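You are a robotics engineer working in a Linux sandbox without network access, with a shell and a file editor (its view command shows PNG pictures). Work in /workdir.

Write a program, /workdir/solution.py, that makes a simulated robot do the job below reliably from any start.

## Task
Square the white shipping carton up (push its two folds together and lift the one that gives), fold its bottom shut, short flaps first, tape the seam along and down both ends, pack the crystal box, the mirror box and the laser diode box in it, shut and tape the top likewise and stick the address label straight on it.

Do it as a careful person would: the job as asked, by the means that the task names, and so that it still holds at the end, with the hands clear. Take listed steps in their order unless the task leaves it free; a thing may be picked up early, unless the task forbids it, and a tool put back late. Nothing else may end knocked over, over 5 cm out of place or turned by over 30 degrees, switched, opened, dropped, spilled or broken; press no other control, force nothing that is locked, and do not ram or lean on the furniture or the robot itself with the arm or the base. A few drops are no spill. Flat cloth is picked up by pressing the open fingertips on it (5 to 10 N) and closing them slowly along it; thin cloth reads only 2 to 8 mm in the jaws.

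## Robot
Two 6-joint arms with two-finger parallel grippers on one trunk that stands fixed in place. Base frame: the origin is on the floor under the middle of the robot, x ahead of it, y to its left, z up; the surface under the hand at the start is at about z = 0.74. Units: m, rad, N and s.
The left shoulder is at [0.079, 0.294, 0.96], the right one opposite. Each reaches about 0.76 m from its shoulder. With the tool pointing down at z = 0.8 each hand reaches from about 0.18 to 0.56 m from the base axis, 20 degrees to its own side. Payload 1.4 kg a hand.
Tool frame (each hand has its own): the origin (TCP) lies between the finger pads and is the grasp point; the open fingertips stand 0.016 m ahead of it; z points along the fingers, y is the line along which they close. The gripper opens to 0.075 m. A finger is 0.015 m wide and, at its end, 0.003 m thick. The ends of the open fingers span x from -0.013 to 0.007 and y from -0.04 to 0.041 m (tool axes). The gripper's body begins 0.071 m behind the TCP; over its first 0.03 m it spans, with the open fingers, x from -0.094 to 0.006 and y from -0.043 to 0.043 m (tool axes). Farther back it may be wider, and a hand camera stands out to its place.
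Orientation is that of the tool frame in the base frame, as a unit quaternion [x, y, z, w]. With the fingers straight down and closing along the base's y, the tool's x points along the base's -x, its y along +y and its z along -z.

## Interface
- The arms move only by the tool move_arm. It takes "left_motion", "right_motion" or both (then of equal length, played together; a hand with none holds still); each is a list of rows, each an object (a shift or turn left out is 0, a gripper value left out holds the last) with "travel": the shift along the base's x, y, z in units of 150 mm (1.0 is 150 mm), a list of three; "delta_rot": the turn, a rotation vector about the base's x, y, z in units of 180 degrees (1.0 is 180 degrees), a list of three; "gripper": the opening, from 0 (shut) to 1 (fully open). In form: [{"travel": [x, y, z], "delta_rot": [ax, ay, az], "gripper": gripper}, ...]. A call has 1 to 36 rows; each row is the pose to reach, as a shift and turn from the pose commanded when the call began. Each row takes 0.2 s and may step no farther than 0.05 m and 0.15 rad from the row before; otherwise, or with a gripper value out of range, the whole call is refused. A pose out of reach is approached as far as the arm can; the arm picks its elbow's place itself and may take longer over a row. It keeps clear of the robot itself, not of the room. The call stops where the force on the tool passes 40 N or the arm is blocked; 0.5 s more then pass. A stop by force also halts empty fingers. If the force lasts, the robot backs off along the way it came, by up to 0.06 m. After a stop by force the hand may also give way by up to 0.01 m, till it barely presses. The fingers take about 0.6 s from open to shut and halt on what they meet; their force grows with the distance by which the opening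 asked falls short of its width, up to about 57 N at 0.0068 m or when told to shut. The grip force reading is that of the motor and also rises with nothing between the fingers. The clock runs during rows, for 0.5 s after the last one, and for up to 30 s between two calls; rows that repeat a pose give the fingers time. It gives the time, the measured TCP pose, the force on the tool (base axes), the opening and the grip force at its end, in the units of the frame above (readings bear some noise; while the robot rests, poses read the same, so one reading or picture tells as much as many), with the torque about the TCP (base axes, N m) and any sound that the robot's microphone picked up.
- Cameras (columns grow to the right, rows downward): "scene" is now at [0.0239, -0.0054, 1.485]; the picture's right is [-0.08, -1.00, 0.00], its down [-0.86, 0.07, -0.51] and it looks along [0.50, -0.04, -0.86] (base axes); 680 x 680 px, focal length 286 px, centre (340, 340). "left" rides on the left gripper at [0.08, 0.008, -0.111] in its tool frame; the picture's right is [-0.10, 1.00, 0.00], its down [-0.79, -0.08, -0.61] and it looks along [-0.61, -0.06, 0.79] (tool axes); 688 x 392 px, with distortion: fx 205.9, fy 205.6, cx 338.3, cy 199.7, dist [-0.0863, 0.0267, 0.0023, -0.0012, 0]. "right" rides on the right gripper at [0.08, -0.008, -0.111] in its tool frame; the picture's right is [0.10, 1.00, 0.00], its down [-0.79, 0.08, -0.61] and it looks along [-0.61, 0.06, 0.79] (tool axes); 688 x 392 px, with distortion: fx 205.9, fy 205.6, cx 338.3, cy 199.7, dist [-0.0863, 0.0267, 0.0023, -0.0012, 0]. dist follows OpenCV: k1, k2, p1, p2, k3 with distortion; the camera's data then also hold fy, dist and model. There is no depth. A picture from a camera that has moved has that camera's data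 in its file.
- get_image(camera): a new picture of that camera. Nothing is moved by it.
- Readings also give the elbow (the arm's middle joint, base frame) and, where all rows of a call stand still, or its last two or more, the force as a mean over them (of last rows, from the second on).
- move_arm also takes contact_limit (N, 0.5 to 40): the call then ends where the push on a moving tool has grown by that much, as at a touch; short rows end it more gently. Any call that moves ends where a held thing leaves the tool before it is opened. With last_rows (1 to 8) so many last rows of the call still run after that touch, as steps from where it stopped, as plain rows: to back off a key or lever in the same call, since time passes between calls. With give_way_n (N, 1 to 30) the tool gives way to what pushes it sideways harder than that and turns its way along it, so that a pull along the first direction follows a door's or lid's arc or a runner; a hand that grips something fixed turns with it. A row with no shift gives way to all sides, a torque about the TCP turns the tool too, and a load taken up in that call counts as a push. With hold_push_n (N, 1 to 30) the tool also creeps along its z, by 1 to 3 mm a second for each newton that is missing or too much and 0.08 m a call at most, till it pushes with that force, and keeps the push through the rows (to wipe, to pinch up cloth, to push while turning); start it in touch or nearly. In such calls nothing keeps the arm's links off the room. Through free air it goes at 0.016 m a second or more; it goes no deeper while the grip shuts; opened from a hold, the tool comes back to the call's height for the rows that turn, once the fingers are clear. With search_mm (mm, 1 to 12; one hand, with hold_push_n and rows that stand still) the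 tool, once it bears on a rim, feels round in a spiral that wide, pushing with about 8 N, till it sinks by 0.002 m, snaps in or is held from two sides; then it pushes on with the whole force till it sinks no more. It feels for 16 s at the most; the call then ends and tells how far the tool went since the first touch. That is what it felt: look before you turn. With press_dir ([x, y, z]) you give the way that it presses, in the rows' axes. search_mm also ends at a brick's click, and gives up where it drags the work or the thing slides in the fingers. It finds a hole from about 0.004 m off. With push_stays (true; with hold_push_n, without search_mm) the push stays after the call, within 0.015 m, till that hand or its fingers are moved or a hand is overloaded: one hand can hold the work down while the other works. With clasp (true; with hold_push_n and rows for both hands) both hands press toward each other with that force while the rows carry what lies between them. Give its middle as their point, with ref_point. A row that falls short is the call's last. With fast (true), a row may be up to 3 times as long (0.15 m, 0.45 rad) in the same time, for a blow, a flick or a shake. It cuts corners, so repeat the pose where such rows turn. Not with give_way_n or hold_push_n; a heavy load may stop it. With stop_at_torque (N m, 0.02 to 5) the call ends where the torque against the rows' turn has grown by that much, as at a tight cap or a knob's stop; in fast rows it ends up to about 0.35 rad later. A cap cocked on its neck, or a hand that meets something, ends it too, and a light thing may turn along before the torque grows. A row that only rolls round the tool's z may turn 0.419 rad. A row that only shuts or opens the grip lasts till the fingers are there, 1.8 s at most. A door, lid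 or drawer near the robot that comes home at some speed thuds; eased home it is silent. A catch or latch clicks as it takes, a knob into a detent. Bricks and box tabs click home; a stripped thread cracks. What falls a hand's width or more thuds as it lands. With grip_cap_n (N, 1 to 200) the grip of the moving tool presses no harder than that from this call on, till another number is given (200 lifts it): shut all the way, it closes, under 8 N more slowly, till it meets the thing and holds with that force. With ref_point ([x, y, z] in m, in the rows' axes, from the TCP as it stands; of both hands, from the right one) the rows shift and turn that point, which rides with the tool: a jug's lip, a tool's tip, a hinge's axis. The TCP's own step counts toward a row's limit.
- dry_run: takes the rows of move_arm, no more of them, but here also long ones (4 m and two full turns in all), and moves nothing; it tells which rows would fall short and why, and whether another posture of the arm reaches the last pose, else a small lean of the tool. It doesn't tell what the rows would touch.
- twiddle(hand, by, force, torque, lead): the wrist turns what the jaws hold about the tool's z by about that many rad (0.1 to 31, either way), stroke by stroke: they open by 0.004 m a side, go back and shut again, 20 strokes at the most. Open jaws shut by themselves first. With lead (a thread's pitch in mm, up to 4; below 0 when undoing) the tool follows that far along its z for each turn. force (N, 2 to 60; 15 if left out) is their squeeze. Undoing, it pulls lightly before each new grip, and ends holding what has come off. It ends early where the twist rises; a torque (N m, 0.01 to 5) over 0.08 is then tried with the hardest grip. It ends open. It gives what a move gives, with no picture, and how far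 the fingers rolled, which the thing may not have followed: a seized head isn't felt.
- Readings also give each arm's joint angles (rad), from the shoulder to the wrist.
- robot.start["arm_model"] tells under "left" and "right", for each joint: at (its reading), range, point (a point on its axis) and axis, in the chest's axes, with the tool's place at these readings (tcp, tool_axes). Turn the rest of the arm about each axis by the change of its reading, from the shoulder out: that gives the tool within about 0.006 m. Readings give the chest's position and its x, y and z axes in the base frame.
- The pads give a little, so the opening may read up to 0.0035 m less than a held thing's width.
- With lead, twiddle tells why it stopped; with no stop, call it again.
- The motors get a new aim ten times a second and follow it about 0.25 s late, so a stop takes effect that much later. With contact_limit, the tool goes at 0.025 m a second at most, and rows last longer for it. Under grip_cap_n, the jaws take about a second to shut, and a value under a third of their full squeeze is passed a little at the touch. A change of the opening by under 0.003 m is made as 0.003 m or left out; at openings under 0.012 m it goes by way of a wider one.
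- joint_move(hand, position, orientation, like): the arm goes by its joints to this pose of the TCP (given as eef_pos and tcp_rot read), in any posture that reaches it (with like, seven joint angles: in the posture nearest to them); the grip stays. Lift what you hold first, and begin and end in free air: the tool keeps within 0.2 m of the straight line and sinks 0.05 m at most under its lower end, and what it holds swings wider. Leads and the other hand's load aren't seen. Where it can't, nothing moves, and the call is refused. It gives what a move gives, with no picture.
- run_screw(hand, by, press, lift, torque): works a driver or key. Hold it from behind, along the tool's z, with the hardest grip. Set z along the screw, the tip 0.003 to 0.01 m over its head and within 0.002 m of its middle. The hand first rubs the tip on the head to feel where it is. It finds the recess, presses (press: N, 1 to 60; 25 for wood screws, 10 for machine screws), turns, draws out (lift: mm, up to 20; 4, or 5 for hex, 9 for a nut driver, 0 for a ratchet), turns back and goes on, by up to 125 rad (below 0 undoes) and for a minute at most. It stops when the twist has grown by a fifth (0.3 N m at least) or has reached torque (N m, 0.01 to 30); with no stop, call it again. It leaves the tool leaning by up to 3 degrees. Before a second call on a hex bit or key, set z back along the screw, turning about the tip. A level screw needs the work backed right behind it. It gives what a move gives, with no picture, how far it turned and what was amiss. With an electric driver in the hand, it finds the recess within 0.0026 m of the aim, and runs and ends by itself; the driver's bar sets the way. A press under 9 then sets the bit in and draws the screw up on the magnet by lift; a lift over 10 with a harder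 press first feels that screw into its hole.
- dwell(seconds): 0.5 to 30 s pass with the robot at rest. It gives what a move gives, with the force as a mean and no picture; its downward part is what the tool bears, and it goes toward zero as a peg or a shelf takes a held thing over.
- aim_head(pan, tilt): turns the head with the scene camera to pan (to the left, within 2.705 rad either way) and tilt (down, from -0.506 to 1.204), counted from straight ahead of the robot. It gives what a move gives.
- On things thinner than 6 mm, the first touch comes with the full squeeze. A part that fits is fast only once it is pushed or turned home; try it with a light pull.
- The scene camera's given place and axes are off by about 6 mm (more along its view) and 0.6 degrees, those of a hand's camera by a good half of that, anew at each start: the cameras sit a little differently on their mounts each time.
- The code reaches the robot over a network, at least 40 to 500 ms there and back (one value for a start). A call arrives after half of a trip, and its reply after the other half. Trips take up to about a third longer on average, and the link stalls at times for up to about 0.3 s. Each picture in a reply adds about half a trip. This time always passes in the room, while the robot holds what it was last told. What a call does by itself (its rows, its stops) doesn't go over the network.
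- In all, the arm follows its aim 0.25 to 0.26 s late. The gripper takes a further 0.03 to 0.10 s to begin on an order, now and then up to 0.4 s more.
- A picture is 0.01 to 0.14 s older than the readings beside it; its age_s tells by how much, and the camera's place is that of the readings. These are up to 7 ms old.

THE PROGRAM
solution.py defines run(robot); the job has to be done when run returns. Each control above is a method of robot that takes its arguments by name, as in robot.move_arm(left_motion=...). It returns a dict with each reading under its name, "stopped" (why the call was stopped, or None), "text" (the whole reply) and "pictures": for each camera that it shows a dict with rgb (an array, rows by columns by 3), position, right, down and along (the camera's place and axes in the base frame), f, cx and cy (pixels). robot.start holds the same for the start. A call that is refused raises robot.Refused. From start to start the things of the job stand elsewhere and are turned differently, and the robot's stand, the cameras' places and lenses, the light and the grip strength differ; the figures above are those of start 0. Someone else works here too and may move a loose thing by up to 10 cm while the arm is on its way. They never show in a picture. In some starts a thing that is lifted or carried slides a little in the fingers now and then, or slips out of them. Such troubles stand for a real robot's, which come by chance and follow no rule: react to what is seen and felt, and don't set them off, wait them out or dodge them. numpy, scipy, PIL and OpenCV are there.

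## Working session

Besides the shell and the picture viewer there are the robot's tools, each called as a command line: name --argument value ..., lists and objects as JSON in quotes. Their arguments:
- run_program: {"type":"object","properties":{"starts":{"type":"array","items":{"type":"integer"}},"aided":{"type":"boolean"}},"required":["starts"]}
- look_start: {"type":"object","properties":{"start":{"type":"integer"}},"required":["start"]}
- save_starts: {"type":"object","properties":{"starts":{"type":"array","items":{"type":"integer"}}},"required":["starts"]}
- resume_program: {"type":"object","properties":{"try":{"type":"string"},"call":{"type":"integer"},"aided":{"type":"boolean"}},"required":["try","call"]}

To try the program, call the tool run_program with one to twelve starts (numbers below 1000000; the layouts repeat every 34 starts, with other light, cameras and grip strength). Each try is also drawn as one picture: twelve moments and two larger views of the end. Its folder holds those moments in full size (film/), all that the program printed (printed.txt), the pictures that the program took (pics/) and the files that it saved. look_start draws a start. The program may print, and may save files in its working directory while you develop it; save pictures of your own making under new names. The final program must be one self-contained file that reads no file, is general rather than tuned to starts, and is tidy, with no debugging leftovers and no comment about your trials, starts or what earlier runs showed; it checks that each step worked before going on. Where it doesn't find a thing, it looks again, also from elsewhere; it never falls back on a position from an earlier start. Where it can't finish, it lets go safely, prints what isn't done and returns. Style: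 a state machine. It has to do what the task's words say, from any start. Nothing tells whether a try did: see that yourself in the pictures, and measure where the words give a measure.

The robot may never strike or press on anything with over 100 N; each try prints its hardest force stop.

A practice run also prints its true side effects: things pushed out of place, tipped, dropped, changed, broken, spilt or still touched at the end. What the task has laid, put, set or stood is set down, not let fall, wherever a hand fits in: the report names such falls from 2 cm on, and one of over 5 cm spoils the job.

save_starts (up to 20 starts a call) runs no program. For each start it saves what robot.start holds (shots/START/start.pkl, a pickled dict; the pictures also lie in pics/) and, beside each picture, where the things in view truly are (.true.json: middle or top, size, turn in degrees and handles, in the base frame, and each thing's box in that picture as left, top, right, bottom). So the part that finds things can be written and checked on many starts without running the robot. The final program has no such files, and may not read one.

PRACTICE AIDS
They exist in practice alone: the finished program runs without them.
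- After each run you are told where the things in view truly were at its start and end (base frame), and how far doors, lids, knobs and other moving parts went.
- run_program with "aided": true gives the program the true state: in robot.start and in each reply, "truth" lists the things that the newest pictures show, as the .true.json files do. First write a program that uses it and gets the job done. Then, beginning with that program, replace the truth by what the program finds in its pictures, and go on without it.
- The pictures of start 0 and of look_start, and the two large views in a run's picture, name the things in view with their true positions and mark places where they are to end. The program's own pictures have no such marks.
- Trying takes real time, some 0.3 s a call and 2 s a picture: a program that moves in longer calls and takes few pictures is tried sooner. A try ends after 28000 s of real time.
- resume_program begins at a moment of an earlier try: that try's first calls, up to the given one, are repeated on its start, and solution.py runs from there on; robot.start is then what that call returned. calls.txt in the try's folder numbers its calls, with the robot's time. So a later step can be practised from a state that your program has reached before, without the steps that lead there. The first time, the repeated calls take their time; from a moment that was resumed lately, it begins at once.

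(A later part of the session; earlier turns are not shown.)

```bash
cd /workdir; wc -l src/*.py; cat src/00_base.py src/10_kin.py src/20_arms.py
```

```text
   77 src/00_base.py
   62 src/10_kin.py
  179 src/20_arms.py
  212 src/30_view.py
  230 src/40_things.py
  103 src/50_hands.py
   81 src/60_job.py
  352 src/62_setup.py
  258 src/64_tape.py
   32 src/69_machine.py
 1586 total
"""Sets up a shipping carton, packs three boxes in it, tapes it shut and labels it, with two arms.

Lengths are in metres and angles in degrees, except joint angles (rad). The carton's own frame has
x across the seam (away from the robot), y along the seam (to the left) and z up.
"""
import cv2
import numpy as np
from scipy.optimize import least_squares
from scipy.spatial.transform import Rotation

X, Y, Z = np.eye(3)
TABLE = .74


def unit(v):
    return np.asarray(v, float) / np.linalg.norm(v)


def cap(v, most):
    return v * min(1., most / max(np.linalg.norm(v), 1e-9))


def wrap(angle, period=360.):
    return (angle + period / 2) % period - period / 2


def sin(angle):
    return np.sin(np.radians(angle))


def cos(angle):
    return np.cos(np.radians(angle))


def turn(rotvec):
    return Rotation.from_rotvec(rotvec).as_matrix()


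def rotvec(R):
    return Rotation.from_matrix(R).as_rotvec()


def rot(axis, angle):
    return turn(unit(axis) * np.radians(angle))


def heading(v):
    return np.degrees(np.arctan2(v[1], v[0]))


def ori(yaw=0., pitch=0., roll=0.):
    """A tool orientation: the fingers point down, tipped by pitch toward the heading yaw, and rolled."""
    return rot(Z, yaw) @ rot(Y, 180 - pitch) @ rot(Z, roll)


class Frame:
    """A place on or over the table with a heading; calling it turns local coordinates into base ones."""

    def __init__(self, x, y, yaw, z=TABLE):
        self.p, self.yaw, self.R = np.array([x, y, z], float), float(yaw), rot(Z, yaw)

    def __call__(self, x, y=None, z=0.):
        return self.p + np.asarray(x if y is None else [x, y, z], float) @ self.R.T

    def local(self, points):
        return (np.asarray(points) - self.p) @ self.R

    def raised(self, height):
        return Frame(*self.p[:2], self.yaw, self.p[2] + height)

    def off(self, other):
        return np.linalg.norm((self.p - other.p)[:2])

    @property
    def pose(self):
        return np.array([self.p[0], self.p[1], self.yaw])


# ---------------------------------------------------------------- the arms' geometry

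HANDS = ('left', 'right')
SIDE = {'left': 1., 'right': -1.}
OTHER = {'left': 'right', 'right': 'left'}
LIMITS = np.array([[-2.5, 2.5], [-1.536, 2.059], [.464, 3.054], [-1.536, 1.536], [-1.536, 1.536], [-2.059, 2.059]])
STIFFNESS = np.array([80., 80., 80., 6.3, 6.3, 6.3])
UPPER_ARM, FOREARM, WRIST, ELBOW_SET = .264, .25224, .074, .24018
STRETCH = .513
WRIST_TO_TCP = np.array([.044, 0, .1662])
OPEN = .075
TIP = np.array([0, 0, .016])


def shoulder(hand):
    return np.array([.06, .3 * SIDE[hand], .96])


def joints(hand, p, R):
    """The six joint angles for a tool pose. Where it is too far, the elbow reads less than straight."""
    w = p - R @ WRIST_TO_TCP - shoulder(hand)
    swing = np.arctan2(w[1], w[0])
    c, s = np.cos(swing), np.sin(swing)
    A = np.array([[c, s, 0], [-s, c, 0], [0, 0, 1]]) @ R
    dip = np.arctan2(-A[2, 2], A[0, 2])
    u, v = np.hypot(w[0], w[1]) - .02 - WRIST * np.cos(dip), w[2] + WRIST * np.sin(dip)
    far = np.hypot(u, v)
    d = np.clip(far, .03, STRETCH)
    lift = np.pi / 2 - np.arctan2(v, u) - np.arccos((UPPER_ARM ** 2 + d * d - FOREARM ** 2) / (2 * UPPER_ARM * d))
    bend = np.pi - np.arccos((UPPER_ARM ** 2 + FOREARM ** 2 - d * d) / (2 * UPPER_ARM * FOREARM)) + ELBOW_SET
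    under = np.array([-np.sin(dip), 0, -np.cos(dip)])
    return np.array([swing, lift, bend - 10 * max(far - STRETCH, 0), dip - lift - bend + np.pi / 2,
                     np.arcsin(np.clip(A[1, 2], -1, 1)), np.arctan2(-under @ A[:, 1], under @ A[:, 0])])


def tool_pose(hand, q):
    """The tool pose at these joint angles."""
    swing, lift, bend, pitch, yaw, roll = q
    dip, fore = pitch + lift + bend - np.pi / 2, lift + bend - ELBOW_SET
    u = .02 + UPPER_ARM * np.sin(lift) + FOREARM * np.sin(fore) + WRIST * np.cos(dip)
    v = UPPER_ARM * np.cos(lift) + FOREARM * np.cos(fore) - WRIST * np.sin(dip)
    A = turn(swing * Z)
    R = A @ turn((np.pi / 2 + dip) * Y) @ turn(-yaw * X) @ turn(roll * Z)
    return shoulder(hand) + A @ [u, 0, v] + R @ WRIST_TO_TCP, R


def sag(hand, p, R, point, force):
    """How far the soft joints give at a pose under a force on a point of the tool."""
    q = joints(hand, p, R)
    p, R = tool_pose(hand, q)
    torque = np.zeros(6)
    for i, nudge in enumerate(1e-4 * np.eye(6)):
        p1, R1 = tool_pose(hand, q + nudge)
        torque[i] = (p1 + R1 @ R.T @ (point - p) - point) @ force / 1e-4
    return torque / STIFFNESS


def at(point, R, grip=None, local=TIP):
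    """The waypoint that brings a point of the tool to a place."""
    return np.asarray(point, float) - R @ np.asarray(local, float), R, grip


def pushing(hand, way, force, local=TIP):
    """The waypoint with the added lead by which a point of the tool exerts a force there."""
    p, R, grip, lead = *way, *(None, None, None, 0.)[len(way):]
    return p, R, grip, lead + sag(hand, p, R, p + R @ local, force)


class Failed(Exception):
    """A step did not work out."""


class Arms:
    """Moves the arms through waypoints (position, orientation, opening, lead); None keeps a value.

    Waypoints are true poses: error holds how far each arm's joints and foot are from their readings.
    The joints are soft, so each arm is aimed beyond its waypoint by a lead, which takes up loads.
    """

    def __init__(self, robot):
        self.robot, self.last = robot, robot.start
        self.error = {h: np.zeros(9) for h in HANDS}
        self.aim = {h: self.reading(h) for h in HANDS}
        self.goal = dict(self.aim)
        self.lead = {h: np.zeros(6) for h in HANDS}
        self.grip = {h: None for h in HANDS}
        self.heard, self.carrying = '', False

    def reading(self, hand):
        return np.array(self.last[hand + '_eef_pos']), Rotation.from_quat(self.last[hand + '_tcp_rot']).as_matrix()

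    def pose(self, hand):
        p, R = tool_pose(hand, joints(hand, *self.reading(hand)) + self.error[hand][:6])
        return p + self.error[hand][6:], R

    def angles(self, hand, p, R, *_):
        """What the joints read at a true pose."""
        return joints(hand, p - self.error[hand][6:], R) - self.error[hand][:6]

    def nearest(self, hand, p, R):
        """The joint angles for a pose. Where it is out of reach, the orientation gives way before the fingertips' place."""
        q, low, high = self.angles(hand, p, R), LIMITS[:, 0] + .03, LIMITS[:, 1] - .03

        def misses(q):
            place, axes = tool_pose(hand, q + self.error[hand][:6])
            return np.append(place + self.error[hand][6:] + axes @ TIP - p - R @ TIP, .04 * rotvec(axes @ R.T))

        inside = np.clip(q, low, high)
        return q if (q == inside).all() else least_squares(misses, inside, bounds=(low - .001, high + .001), max_nfev=12).x

    def margin(self, hand, path):
        """How far (rad) the joints stay from their limits along a path; negative where it is out of reach."""
        q = np.array([self.angles(hand, *way) for way in path])
        return min((q - LIMITS[:, 0]).min(), (LIMITS[:, 1] - q).min())

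    def easiest(self, hand, paths, enough=.12):
        """The first of the paths that the arm can follow with ease, or else the one that comes nearest to that."""
        return max(paths, key=lambda path: min(self.margin(hand, path), enough))

    def point(self, hand, local):
        p, R = self.pose(hand)
        return p + R @ local

    def miss(self, *hands):
        """How far the hands are, at most, from their last waypoints."""
        return max(np.linalg.norm(self.pose(h)[0] - self.goal[h][0]) for h in hands)

    def gap(self, hand):
        return self.last[hand + '_finger_gap']

    def push(self, hand, local=(0, 0, 0)):
        """The force that a point of the tool exerts, judged by how far the joints stay behind their aim."""
        p, R = self.pose(hand)
        behind = joints(hand, *self.aim[hand]) - joints(hand, *self.reading(hand))
        per_newton = np.column_stack([sag(hand, p, R, p + R @ local, axis) for axis in (X, Y, Z)])
        weight = np.sqrt(STIFFNESS)
        return np.linalg.lstsq(per_newton * weight[:, None], behind * weight, rcond=None)[0]

    def rest(self, seconds):
        self.last = self.robot.dwell(seconds=seconds)

    def move(self, speed=.035, spin=.12, hold=0, by_joints=False, squeeze=None, **paths):
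        """Plays the paths of one or both hands together, waypoint by waypoint. The speeds are per row of 0.2 s."""
        rows = {h: [] for h in paths}
        for i in range(max(map(len, paths.values()))):
            legs = {h: self._leg(h, path[min(i, len(path) - 1)], by_joints) for h, path in paths.items()}
            count = max(self._count(leg, speed, spin) for leg, _ in legs.values())
            for h, (leg, grip) in legs.items():
                rows[h] += [(*leg(k / count), grip) for k in range(1, count + 1)]
        for h in rows:
            rows[h] += [rows[h][-1]] * hold
        self._send(rows, {} if squeeze is None else {'grip_cap_n': squeeze})

    def _leg(self, hand, way, by_joints):
        """The aim as a function of the progress toward a waypoint, and the opening to ask for on the way."""
        (p0, R0), lead0 = self.goal[hand], self.lead[hand]
        p, R, grip, lead = *way, *(None, None, None, np.zeros(6))[len(way):]
        p, R = p0 if p is None else np.asarray(p, float), R0 if R is None else R
        q0, q1, twist = self.nearest(hand, p0, R0), self.nearest(hand, p, R), rotvec(R @ R0.T)

        def leg(t):
            q = q0 + t * (q1 - q0) if by_joints else self.nearest(hand, p0 + t * (p - p0), turn(t * twist) @ R0)
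            return tool_pose(hand, np.clip(q + lead0 + t * (lead - lead0), LIMITS[:, 0] + .015, LIMITS[:, 1] - .015))

        self.goal[hand], self.lead[hand] = (p, R), lead
        self.grip[hand] = self.grip[hand] if grip is None else grip
        return leg, self.grip[hand]

    @staticmethod
    def _count(leg, speed, spin):
        poses = [leg(t) for t in np.linspace(0, 1, 7)]
        return int(1 + sum(max(np.linalg.norm(b[0] - a[0]) / speed, np.linalg.norm(rotvec(b[1] @ a[1].T)) / spin)
                           for a, b in zip(poses, poses[1:])))

    def _send(self, rows, options):
        """Sends the rows in as many calls as it takes, with steps put in where one would be too long."""
        rows, interrupted = list(zip(*([(h, *row) for row in hand_rows] for h, hand_rows in rows.items()))), 0
        self.heard = ''
        while rows:
            now, call, sent = dict(self.aim), {}, 0
            for _ in range(36):
                if sent == len(rows):
                    break
                steps = [(p - now[h][0], rotvec(R @ now[h][1].T)) for h, p, R, _ in rows[sent]]
                parts = int(1 + max(max(np.linalg.norm(s) / .049, np.linalg.norm(t) / .147) for s, t in steps))
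                for (h, _, _, grip), (shift, twist) in zip(rows[sent], steps):
                    now[h] = now[h][0] + shift / parts, turn(twist / parts) @ now[h][1]
                    row = {'travel': ((now[h][0] - self.aim[h][0]) / .15).tolist(),
                           'delta_rot': (rotvec(now[h][1] @ self.aim[h][1].T) / np.pi).tolist()}
                    call.setdefault(h + '_motion', []).append(row if grip is None else {**row, 'gripper': grip / OPEN})
                sent += parts == 1
            self.last = self.robot.move_arm(**call, **options)
            self.heard += str(self.last.get('heard', ''))
            stop = self.last['stopped'] or ' '.join(k for k in self.last if 'out of reach' in k)
            if not stop:
                self.aim, rows = now, rows[sent:]
                continue
            still = tuple((h, *self.aim[h], None) for h in HANDS if h + '_motion' not in call)
            self.aim = {h: self.reading(h) for h in HANDS}
            if 'held thing' not in stop or self.carrying or interrupted == 2:
                self.slacken(*HANDS)
                raise Failed(f'the arm was stopped ({stop})')
            reached = min(range(sent or 1), key=lambda i: sum(np.linalg.norm(p - self.aim[h][0]) for h, p, _, _ in rows[i]))
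            rows, interrupted = [row + still for row in rows[reached:]], interrupted + 1

    def slacken(self, *hands):
        """Takes where the hands are as their waypoints, so that the next move eases off from there."""
        for h in hands:
            self.goal[h] = self.pose(h)
            self.lead[h] = joints(h, *self.aim[h]) - joints(h, *self.reading(h))

    def track(self, most=12., again=0, speed=.015, spin=.08, **paths):
        """Follows the paths against resistance, adding to the lead what each waypoint is missed by.

        No hand is led to push with more than about `most` newtons.
        """
        for i in range(max(map(len, paths.values())) + again):
            lead = {}
            for h in paths:
                lead[h] = self.lead[h]
                if i:
                    lead[h] = lead[h] + .8 * (self.nearest(h, *self.goal[h]) - joints(h, *self.reading(h)))
                    lead[h] = np.clip(lead[h] * min(1., most / max(np.linalg.norm(self.push(h)), 1e-6)), -.3, .3)
            self.move(speed, spin, **{h: [(*path[min(i, len(path) - 1)], None)[:3] + (lead[h],)] for h, path in paths.items()})

    def shift(self, speed=.03, **shifts):
        """Moves hands from where they are by the given shifts, one after the other, and drops their leads."""
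        self.slacken(*shifts)
        self.move(speed, **{h: [(self.goal[h][0] + s,) for s in np.reshape(shift, (-1, 3))] for h, shift in shifts.items()})

    def fingers(self, hand, grip, squeeze=None):
        self.move(hold=2, squeeze=squeeze, **{hand: [(None, None, grip, self.lead[hand])]})

    def resync(self, *hands):
        """At rest in free air the hands are where they are aimed; this clears what a stop has left over."""
        for h in hands:
            p, R = self.reading(h)
            if np.linalg.norm(p - self.aim[h][0]) > .008 or np.linalg.norm(rotvec(R @ self.aim[h][1].T)) > .035:
                self.aim[h] = p, R
                self.slacken(h)
```

```bash
cd /workdir; cat src/60_job.py src/62_setup.py
```

```text
# ---------------------------------------------------------------- the job

BOX_SQUEEZE = 13.
HANDLE_WIDTH, HANDLE_GRASP = .022, np.array([.006, .002, .025])
GUN_WEIGHT, GUN_MIDDLE = 3.5, np.array([.13, .01, .03])
MOST_ENTRIES, MOST_FAILURES = 8, 3
ROLLER, ROLLER_RADIUS = np.array([.2345, -.0325, .029]), .0125
SHUT_FINGERS = np.array([[x, side * np.interp(-z, (-.016, .02, .055), (.003, .0095, .027)), z] for side in (1, -1)
                         for z in np.arange(.016, -.04, -.004) for x in (.006, .9 * z - .024)])
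HOLD_Y, ROLLING_FORCE = .075, 5.5
LEFT_TIP = np.array([0, OPEN / 2, .016])
RIM = {'bottom': .175, 'top': .103}
STANDS = {'bottom': (.005, .015), 'packing': (-.015, .035), 'top': (.02, -.035)}
BOX_DEPTH, FLOOR = .016, .008
LABEL_SHIFT = .028
# For each box: where along it the fingers take it, and (x, y, pitch, slant) of the fingertips halfway down and on the floor.
PACKING = {'crystal box': (-.023, (.025, 0, 0, 18), (.04, .007, 0, 18)),
           'mirror box': (.007, (0, -.03, 14, 4), (-.004, -.059, 28, 0)),
           'laser diode box': (-.013, (-.005, -.002, 4, 5), (-.018, -.005, 6, 0))}


def on_fold(tube, opening, x, inward, above):
    """A point near the fold that rises as the lying tube opens."""
    return tube(x, -LONG - .15 * cos(opening) + inward, .15 * sin(opening) + above)


def on_top(tube, opening, inward):
    """The left fingertip of the open right hand on the lying tube's top."""
    R = tube.R @ rot(X, np.interp(opening, (90, 110), (22, 6))) @ ori(0, 8)
    return at(on_fold(tube, opening, -.01, inward, .005), R, OPEN, LEFT_TIP)


def on_flap(outward, angle, r, off=0.):
    """The point r from the hinge of the flap on that side, bent in by the angle, and off its outer face."""
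    return outward * (abs(outward) @ [WIDE - .0015, LONG, 0] - r * sin(angle) + off * cos(angle)) + Z * (r * cos(angle) + off * sin(angle))


def over(rim, hand, point, tilt, grip=0., lean=0.):
    """The fingertips at a point of the carton, with the hand tilted toward its own end of the seam."""
    return at(rim(point), rim.R @ rot(Y, -lean) @ ori(-90 * SIDE[hand], tilt), grip, [.003, 0, .016])


def on_long_flap(rim, hand, angle, y, off=0.):
    """The shut fingertips on a long flap: the left on the near one, the right on the far one."""
    return over(rim, hand, on_flap(-SIDE[hand] * X, angle, .057, off + .004) + y * Y, 45)


def flap_force(outward, angle):
    """The force that bends a flap, with a little more downward than it takes."""
    dip = max(angle, 35) + 8 * cos(angle)
    return abs(outward) @ [4.5, 3.2, 0] * np.interp(angle, (0, 25), (.3, 1)) * (-cos(dip) * outward - sin(dip) * Z)


def poke(rim, hand, angle, off=0., force=0.):
    """One fingertip on the short flap at the hand's end. It touches with the edge of its pad, which doesn't slip."""
    s, tilt, lean = SIDE[hand], np.interp(angle, (0, 45, 97), (48, 33, 15)), np.interp(angle, (0, 97), (3, 12))
    R = rim.R @ rot(Y, -lean) @ ori(-s * 86, tilt, -90 * s)
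    tip = TIP + .022 * np.sign(R[:, 1] @ rim.R[:, 1] * s) * Y
    way = at(rim(on_flap(s * Y, angle, .056, off + .001) - .004 * X), R, .044, tip)
    return pushing(hand, way, force * rim.R @ [0, -s * cos(angle + 6), -sin(angle + 6)], tip)


def prop(rim, hand, off=0., force=0.):
    """The shut fingertips against the end wall at the hand's end."""
    s = SIDE[hand]
    way = at(rim(0, s * (LONG + off + .002), -.016 + max(off - .01, 0)), rim.R @ ori(-80 * s, 64, -90 * s), 0.)
    return pushing(hand, way, -s * force * rim.R[:, 1])


def peg(rim, hand, outward, off=0., depth=.028):
    """The shut fingers hanging beside a wall, near the corner where they turn the carton to the left."""
    along = np.cross(Z, outward)
    point = rim((outward + along) * [WIDE, LONG, 0] - .022 * along - depth * Z)
    lean = np.interp(np.linalg.norm((point - shoulder(hand))[:2]), (.4, .56), (4, 34))
    R = leaning(hand, point, lean) @ ori(rim.yaw + heading(outward) - 90 * SIDE[hand])
    fingers = (SHUT_FINGERS - TIP) @ R.T @ rim.R
    return at(point + rim.R @ outward * (off - (fingers[fingers[:, 2] < depth] @ outward).min()), R, 0.)


def clasp(middle, hand, roll, off, force):
    """The pads' ends on an end wall, steep enough to grip, as the carton is rolled about its middle."""
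    R, s, (slant, spin, corner) = middle.R @ rot(Y, roll), SIDE[hand], {'left': (50, 0, -.008), 'right': (67, 180, .007)}[hand]
    way = at(middle.p + R @ [-.04, s * (LONG + off), .004], R @ rot(Y, -slant) @ ori(-90 * s, 72, spin), .05, [corner, 0, .016])
    return pushing(hand, way, -s * force * R[:, 1])


def stands_at(carton, stand, within):
    return carton.off(stand) < within and abs(carton.yaw - stand.yaw) < within * 300


def in_carton(carton, x, y, z, pitch, slant):
    """The left fingertips in the open carton, with the hand lengthwise in it."""
    return at(carton(x, y, z), carton.R @ rot(Y, -slant) @ ori(-90, pitch))


class Job(Handling):
    """The states of the job. Each looks, acts, checks its work and names the state that comes next."""

    def __init__(self, robot):
        super().__init__(robot)
        self.spot = Frame(.41, -.105, 0)
        self.carton = self.gun = self.gun_home = self.held = self.label = None
        self.boxes, self.end, self.strips, self.opening = {}, 'bottom', 0, 90.

    # ------------------------------------------------------------ getting ready

    def survey(self):
        self.robot.aim_head(pan=-.2, tilt=1.1)
        self.home()
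        self.eyes.true_scene()
        flat = self.search('flat carton', find_flat, 'right')
        self.gun = self.gun_home = self.search('tape gun', find_gun, 'right')
        self.label = self.search('address label', find_label, 'left')
        self.boxes = {name: self.find_box(name) for name in BOXES}
        things = [(FLAT[0], flat), (GUN[1], self.gun), (FEEDER[0], self.label)]
        things += [(box_parts(name)[0], box) for name, box in self.boxes.items()]
        for hand in HANDS:
            self.eyes.true_hand(hand, LOOKOUTS[hand], [Part(f(part.corners), part.inside, part.outside) for part, f in things])
            self.home(hand)
        if self.search('flat carton', find_flat, 'right').off(flat) > .004:
            raise Failed('the carton was moved while the hands were trued on it')
        return self.make_room

    def find_box(self, name):
        return self.search(name, lambda view: find_box(view, name, self.gun), 'left')

    def take_box(self, name, pitch, along=0., solids=()):
        """Grips a box across its width, that far behind its middle, with the left hand tipped along it by about pitch."""
        length, width, height = BOXES[name][1]
        box = self.boxes[name] = self.find_box(name)
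        ways = [(box.R @ rot(Z, angle), *lean) for lean in sorted(np.ndindex(5, 5), key=lambda k: np.hypot(k[0] - 2, 1.5 * (k[1] - 2)))
                for angle in range(0, 360, 90 if length == width else 180)]
        grasps = [at(box(0, 0, height - BOX_DEPTH) - along * R[:, 0], R @ rot(X, 9 * (side - 2)) @ ori(0, pitch + 9 * (ahead - 2)))
                  for R, side, ahead in ways]
        solids = [*solids, (self.label, FEEDER_SHAPE)] + [(f, box_parts(n)[0].corners) for n, f in self.boxes.items() if n != name]
        grasp = self.choose('left', [[g, raised(g, .06)] for g in grasps], solids)[0]
        return self.take('left', name, box_parts(name), box, grasp, width, BOX_SQUEEZE)

    def make_room(self):
        """Sets aside, one by one, the boxes that stand where the carton will be worked on."""
        name = next((n for n, box in self.boxes.items() if self.spot.local(box.p)[1] < .22), None)
        if name is None:
            return self.turn_gun
        free = free_table(self.eyes.look(), [self.boxes[name](box_parts(name)[0].corners)])
        places = self.spot(np.array([[x, y, 0] for x in np.arange(-.21, .12, .01) for y in np.arange(.245, .48, .01)]))
        reach = np.linalg.norm((places - shoulder('left'))[:, :2], axis=1)
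        score = np.minimum(free(places), .075) - .05 * abs(reach - .33) - np.maximum(abs(reach - .33) - .1, 0)
        place, width = places[score.argmax()], BOXES[name][1][1]
        if free(place)[0] < .04:
            raise Failed(f'there is no free place for the {name}')
        box, grasp = self.take_box(name, 8)
        target = Frame(*place[:2], box.yaw + heading(place - shoulder('left')) - heading(grasp[1][:, 1]) + 90)
        down, lift = moved(grasp, box, target), .055 if clearance(
            [(box.p + t * (place - box.p) + .07 * Z, grasp[1]) for t in np.linspace(0, 1, 6)], [(self.label, FEEDER_SHAPE)]) > .03 else .095
        self.arms.move(.025, left=[raised(grasp, lift)])
        self.arms.move(.025, by_joints=True, left=[raised(down, lift)])
        self.arms.move(.012, hold=1, left=[raised(down, -.002)])
        self.let_go('left', width)
        self.home('left')
        self.boxes[name] = self.find_box(name)
        return self.make_room

    def take_gun(self, backward):
        """Grips the gun's handle with the hand camera toward its tail, or toward its head for taping."""
        gun = self.gun = self.search('tape gun', find_gun, 'right')
        grasps = [(gun(HANDLE_GRASP), ori(gun.yaw + 180 * backward, pitch)) for pitch in ((0,) if backward else (15, 8, 0, 24))]
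        grasp = self.arms.easiest('right', [[g, raised(g, .08)] for g in grasps])[0]
        self.gun, grasp = self.take('right', 'tape gun', GUN, gun, grasp, HANDLE_WIDTH, 200)
        R = grasp[1].T @ self.gun.R
        self.held = -R @ HANDLE_GRASP, R
        return grasp

    def lay_gun(self, grasp, target):
        """Carries the gun, just gripped where it lay, to a place on the table."""
        arms, down = self.arms, moved(grasp, self.gun, target)
        arms.move(.015, right=[self.bearing_gun(raised(grasp, .045))])
        arms.move(.02, .09, by_joints=True, right=[self.bearing_gun(raised(down, .045))])
        self.check_hold('right', 'tape gun', HANDLE_WIDTH)
        arms.move(.008, hold=1, right=[down])
        self.let_go('right', HANDLE_WIDTH)
        self.home('right')
        self.gun = self.search('tape gun', find_gun, 'right')

    def turn_gun(self):
        """Lays the gun clear of the carton, turned so that the hand can take it the way it is held for taping."""
        free = free_table(self.eyes.look(), [self.gun(GUN_SHAPE), self.search('flat carton', find_flat, 'right')(FLAT[0].corners)])
        places = [Frame(*self.spot(x, y)[:2], self.spot.yaw + angle) for angle in (-110, -120, -100, -130)
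                  for y in (-.36, -.35, -.37, -.34, -.33, -.32) for x in (-.01, .01, -.03, .03, .05, -.05)]
        target = max(places, key=lambda f: min(free(f(.13, .029))[0] / .065, free(f.p)[0] / .03, 1.))
        self.lay_gun(self.take_gun(False), target)
        if self.gun.off(target) > .04 or abs(wrap(self.gun.yaw - target.yaw)) > 15:
            raise Failed('the tape gun does not lie where it was put')
        return self.slide_flat

    def slide_flat(self):
        """Slides the flat carton under two fingertips to the spot, square to it."""
        arms, flat = self.arms, self.search('flat carton', find_flat, 'right')
        target = Frame(*self.spot(.005, .008 - FLAT_SHIFT)[:2], self.spot.yaw)
        angle = wrap(target.yaw - flat.yaw)
        if flat.off(target) < .018 and abs(angle) < 6:
            return self.square_up
        angle = 0 if abs(angle) > 35 and flat.off(target) > .04 else np.clip(angle, -55, 55)
        paths, across = {}, rot(Z, self.spot.yaw + 22 - angle / 2) @ Y
        across *= min(.15, (FLAT_HALF / (abs(across @ flat.R)[:2] + 1e-6)).min() - .025)
        for hand, s in SIDE.items():
            tips = [flat.p + t * (target.p - flat.p) + rot(Z, t * angle) @ across * s + (.009 - .003 * s) * Z for t in np.linspace(0, 1, 6)]
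            paths[hand] = arms.easiest(hand, [[raised(at(tips[0], R), .08, 0.)] + [at(tip, R) for tip in tips]
                                              for R in (ori(-35 * s, pitch) for pitch in (10, 17, 25, 35, 45))])
        arms.move(by_joints=True, **{h: path[:1] for h, path in paths.items()})
        arms.move(.025, **{h: [raised(path[1], .015)] for h, path in paths.items()})
        arms.move(.008, **{h: [pushing(h, path[1], -4 * Z)] for h, path in paths.items()})
        arms.track(9., 2, .01, **{h: [(p + arms.pose(h)[0] - path[1][0], R) for p, R, _ in path[1:]] for h, path in paths.items()})
        arms.shift(.02, left=[.02 * Z, .08 * Z], right=[.02 * Z, .08 * Z])
        self.home()
        return self.slide_flat

    # ------------------------------------------------------------ setting the carton up

    def find_tube(self):
        return self.search('opened carton', lambda view: find_tube(view, self.spot, self.end == 'top'), 'right')

    def find_carton(self, flaps):
        """The standing carton's frame at the height of its upper hinges."""
        loose = flaps.endswith('up') and self.end == 'bottom'
        self.carton, self.opening = self.search('carton', lambda view: find_carton(view, self.carton, RIM[self.end], flaps, loose), 'right')
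        return self.carton.raised(RIM[self.end])

    def stand(self, stage):
        return Frame(*self.spot(*STANDS[stage])[:2], self.spot.yaw)

    def carton_at(self, stage, flaps, within=.025):
        """Finds the standing carton, and brings it onto its stand with square corners if it is not so.

        While it is loose, it bears a push along its length only if it is opened a little past square.
        """
        stand = self.stand(stage)
        for attempt in range(4):
            rim = self.find_carton(flaps)
            least = 91 - 2 * attempt if stage == 'bottom' and flaps == 'up' else 84
            if stands_at(rim, stand, within * (1 + attempt / 2)) and least < self.opening < 98:
                return rim
            (self.shove_carton if flaps == 'shut' else self.draw_carton)(rim, stand.raised(RIM[self.end]))
            self.home()
            self.carton = stand
        raise Failed('the carton does not come to its stand')

    def draw_carton(self, rim, target):
        """Pinches both long flaps and draws the carton along by them; a loose one is drawn past square, since it springs back."""
        apart, opening = np.clip(.03 + .0015 * (rim.yaw - target.yaw), .03, .085), 96 if self.end == 'bottom' else 90

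        def pinches(frame, opening, x, z, pitch, grip):
            return {h: [(frame(x - s * WIDE * sin(opening), s * (WIDE * cos(opening) + apart), z), frame.R @ ori(0, pitch, 90 * s) @ rot(Y, -25), grip)]
                    for h, s in SIDE.items()}

        arms = self.arms
        arms.move(by_joints=True, **pinches(rim, self.opening, -.008, .12, 18, .06))
        arms.move(.015, **pinches(rim, self.opening, -.005, .06, 11, .06))
        arms.move(hold=1, **pinches(rim, self.opening, -.005, .06, 11, .02))
        arms.move(hold=4, squeeze=20, **pinches(rim, self.opening, -.005, .06, 11, 0.))
        arms.move(.006, .04, hold=2, **pinches(target, opening, -.002, .06, 11, 0.))
        arms.move(hold=3, squeeze=200, **pinches(target, opening, -.002, .06, 11, .05))
        arms.move(.02, **pinches(target, opening, -.008, .12, 18, .05))

    def shove_carton(self, rim, target):
        """Slides the shut carton along between both hands."""
        def clasps(frame, *steps):
            return {h: [clasp(frame.raised(z), h, *step) for z, *step in steps] for h in HANDS}

        self.arms.move(by_joints=True, **clasps(rim, (.03, 20, .03, 0)))
        self.arms.move(.015, **clasps(rim, (-.03, 0, .018, 0), (-.03, 0, .005, 0)))
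        for frame in (rim, target):
            self.arms.move(.006, .04, hold=1, **clasps(frame, (-.03, 0, 0, 7)))
        self.arms.move(.012, **clasps(target, (-.03, 0, .018, 0), (.03, 20, .03, 0)))

    def square_up(self):
        """Pushes the folds together and lifts the right one, which gives; then swings one finger over the tube's top."""
        arms = self.arms
        flat = self.search('flat carton', find_flat, 'right')
        tube = Frame(*flat(0, FLAT_SHIFT + .012)[:2], flat.yaw)

        def stop(z, force=0.):
            way = at(tube(-.033, LONG - .004, z), tube.R @ rot(X, -38) @ ori(0, 32), 0.)
            return pushing('left', way, tube.R @ [0, -force, -1])

        def lift(opening, inward, above, x=-.035, tilt=0, swing=-90):
            R = tube.R @ rot(Z, swing) @ rot(X, tilt) @ ori(0, np.interp(opening, (20, 60), (12, 0)))
            return at(on_fold(tube, opening, x, inward, above), R, OPEN, [.007, -OPEN / 2, .016])

        arms.move(by_joints=True, left=[stop(.1)], right=[lift(0, -.032, .12)])
        arms.move(.018, left=[stop(.015)], right=[lift(0, -.03, .015)])
        arms.move(.006, hold=1, left=[stop(-.004)], right=[lift(0, -.03, -.003)])
        floor = arms.pose('left')[0][2] - stop(0)[0][2]
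        arms.move(.005, left=[stop(floor)], right=[lift(0, .018, -.002)])
        for force, opening in ((6, 12), (17.5, 12), (7, 18)):
            arms.move(.01, hold=1, left=[stop(floor, force)], right=[pushing('right', lift(opening, 0, -.003), force * tube.R[:, 1])])
        arms.move(.008, left=[stop(floor, 2)], right=[lift(35, .018, -.009)])
        if (arms.goal['right'][0] - arms.pose('right')[0]) @ tube.R[:, 1] > .03:
            arms.move(.01, left=[stop(floor)], right=[lift(0, .01, 0), lift(0, -.02, 0)])
            raise Failed('the fold did not give')
        arms.move(.01, left=[stop(floor, 1)], right=[lift(a, .015, -.002 - a * .0002) for a in (50, 70, 85)])
        arms.move(.015, .1, right=[lift(85, .015, -.016, -.015, 27)] + [lift(87, .015, -.016, -.015, 27, a) for a in (-60, -30, 0)])
        self.press_top(tube, 88, .07)
        arms.shift(.02, left=[[0, .015, .035], [-.02, .1, .15]])
        self.overfold(tube, .07)
        return self.check_square

    def press_top(self, tube, opening, inward):
        self.arms.move(.005, hold=1, right=[pushing('right', on_top(tube, opening, inward), tube.R @ [0, 2, -8], LEFT_TIP)])

    def overfold(self, tube, inward):
        """Drags the tube's top past square, since it springs back."""
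        arms = self.arms
        arms.move(.008, hold=5, right=[pushing('right', on_top(tube, a, inward), tube.R @ [0, 3, -8], LEFT_TIP) for a in (100, 110, 120, 130, 136)])
        arms.rest(8)
        arms.move(.01, right=[raised(on_top(tube, a, inward), z) for a, z in ((130, .004), (120, .008), (110, .012), (102, .03))])
        arms.shift(right=[tube.R @ [-.03, -.1, .04]])
        self.home()

    def check_square(self):
        if is_flat(self.eyes.look(), self.spot):
            return self.slide_flat
        tube, opening = self.find_tube()
        if opening > 88:
            return self.stand_up
        self.arms.move(by_joints=True, right=[raised(on_top(tube, opening, .05), .06, OPEN)])
        self.arms.move(.015, right=[raised(on_top(tube, opening, .05), .005)])
        self.press_top(tube, opening, .05)
        self.overfold(tube, .05)
        return self.check_square

    def stand_up(self):
        """Pinches the upper long flap on the near side and draws the lying carton up onto its far end."""
        arms, (tube, opening) = self.arms, self.find_tube()
        rim, place = RIM[self.end], self.stand('bottom' if self.end == 'bottom' else 'packing')
        hinge, pivot = tube(-WALL, -.15 * cos(opening), 2 * WIDE - .002), Frame(*tube(tube.local(place.p) * X)[:2], tube.yaw)
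        lifts = [(pivot, -.06, max(.055, .2 - rim), 40), (pivot, -.02, .115, 15), (pivot, .045, .088, 14), (place, .066, .06, 12), (place, .066, .12, 22)]

        def path(lean):
            hold = lambda yaw, pitch: ori(yaw, pitch, -90) @ rot(Y, lean)
            return [(hinge + tube.R @ shift, hold(tube.yaw, 60), .06) for shift in ([-.11, -.06, .11], [-.105, 0, .03], [-.06, 0, .005], [-.045, 0, .026])] + [
                (frame(x, 0, rim + z), hold(frame.yaw, pitch)) for frame, x, z, pitch in lifts]

        ways = arms.easiest('right', [path(lean) for lean in (-20, -30, -10)])
        arms.move(by_joints=True, right=ways[:1])
        arms.move(.02, right=ways[1:3])
        arms.move(.008, hold=3, squeeze=200, right=[(*ways[3][:2], 0.)])
        arms.move(.015, .06, right=ways[4:6])
        arms.move(.01, .06, right=ways[6:7])
        arms.move(.006, .06, right=ways[7:8])
        arms.fingers('right', .04)
        arms.move(.02, right=ways[8:])
        self.home('right')
        self.carton = place
        return self.check_standing

    def check_standing(self):
        view = self.eyes.look()
        if self.end == 'bottom' and is_flat(view, self.spot):
            return self.slide_flat
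        if find_tube(view, self.spot, self.end == 'top'):
            return self.check_square if self.end == 'bottom' else self.stand_up
        return self.fold_short_flaps if self.end == 'bottom' else self.pack

    def bend(self, **paths):
        self.arms.move(.008, hold=2, **paths)
        if self.arms.miss(*paths) > .03:
            raise Failed('a flap does not go down')

    def fold_short_flaps(self):
        """Bends each short flap past level, since it springs back, while the other hand props the carton."""
        arms, rim = self.arms, self.carton_at(self.end, 'up')
        strokes = ((6, 1.8), (14, 3.8), (28, 4.4), (45, 4.4), (62, 4.4), (80, 4.4), (97, 4.4))
        for hand, other in OTHER.items():
            arms.move(by_joints=True, **{hand: [poke(rim, hand, 0, .05)], other: [prop(rim, other, .05)]})
            arms.move(.015, **{hand: [poke(rim, hand, 0, .004)], other: [prop(rim, other, .002)]})
            for angle, force in strokes:
                arms.move(.006, .06, hold=2 * (angle == 97), **{hand: [poke(rim, hand, angle, 0, force)],
                                             other: [prop(rim, other, 0, force * max(cos(angle + 6), 0))]})
            if arms.miss(hand) > .015 or arms.push(hand, TIP)[2] > -1.8:
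                raise Failed('a short flap does not go down')
            arms.move(.015, **{hand: [raised(poke(rim, hand, 85), .01), raised(poke(rim, hand, 55), .045), poke(rim, hand, 20, .06)],
                               other: [prop(rim, other, .002), prop(rim, other, .01), prop(rim, other, .05)]})
        self.home()
        return self.fold_long_flaps

    def fold_long_flaps(self):
        """The right hand holds the short flaps down while the far long one is bent in, and that one while the near one is."""
        arms, rim = self.arms, self.carton_at(self.end, 'long ones up', .03)

        def keel(y, z):
            return at(rim(-.03, y, z), rim.R @ ori(96, 47, 180), 0., [-.0535, 0, -.0275])

        def pinch(side, angle, grip=0., y=.088, off=0.):
            return over(rim, 'left', on_flap(side * X, angle, .056, off) + y * Y, 65 if side > 0 else 86, grip, side * angle)

        def take(side):
            arms.move(left=[pinch(side, 0, .05, .15)])
            arms.track(left=[pinch(side, 0, .05, .12), pinch(side, 0, .05)], again=1)
            arms.fingers('left', 0., 20)
            arms.track(left=[pinch(side, a) for a in (12, 24, 36, 48)])

        def tip(hand, angle, off=0.):
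            return on_long_flap(rim, hand, angle, .035 * SIDE[hand], off)

        via = [(rim(-.02, -.14, .12), rim.R @ ori(70, 40), 0.), (rim(-.03, -.09, .125), rim.R @ ori(80, 47, 90))]
        arms.move(by_joints=True, left=[over(rim, 'left', (0, .11, .09), 35)], right=via[:1])
        arms.move(right=[via[1], keel(-.05, .1)])
        arms.track(left=[over(rim, 'left', (0, .07, z), 35) for z in (.04, .01, -.01)],
                   right=[keel(-.03, z) for z in (.08, .06, .04, .02)])
        arms.track(right=[keel(-.02, .005), keel(0, .003), keel(0, -.003)])
        arms.move(left=[over(rim, 'left', (0, .1, .05), 35), over(rim, 'left', (0, .15, .06), 50)])
        take(1)
        arms.move(.008, left=[pushing('left', pinch(1, 54), -2.5 * Z)])
        arms.shift(.02, right=[rim.R @ [-.005, -.025, .045], rim.R @ [.005, -.06, .105]])
        arms.move(right=via[::-1] + [tip('right', 55, .04)])
        self.bend(left=[pushing('left', pinch(1, a), -3 * Z) for a in (66, 76)])
        arms.move(.01, right=[tip('right', 76, .008), pushing('right', tip('right', 76), -4.5 * Z)])
        arms.move(hold=3, left=[pinch(1, 74, .028, off=.007)])
        arms.move(.012, left=[pinch(1, 74, .028, .14, .008)])
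        self.bend(right=[pushing('right', tip('right', a), -force * Z) for a, force in ((84, 6), (90, 9))])
        arms.move(left=[pinch(1, 35, .05, .16)])
        take(-1)
        arms.track(left=[pinch(-1, a) for a in (60, 72, 72, 56, 40)])
        arms.fingers('left', .04)
        arms.move(.015, left=[pinch(-1, 38, .04, .14)])
        arms.move(left=[over(rim, 'left', (-.05, .14, .08), 55), tip('left', 30, .015)])
        self.bend(left=[pushing('left', tip('left', a), rim.R @ flap_force(-X, a) * min(a / 40 - .8, 1)) for a in (45, 60, 75, 93)])
        arms.move(.02, **{h: [tip(h, 72), tip(h, 42, .015), over(rim, h, (-.02 * s, .13 * s, .085), 45, lean=15)] for h, s in SIDE.items()})
        self.home()
        return self.tape
```

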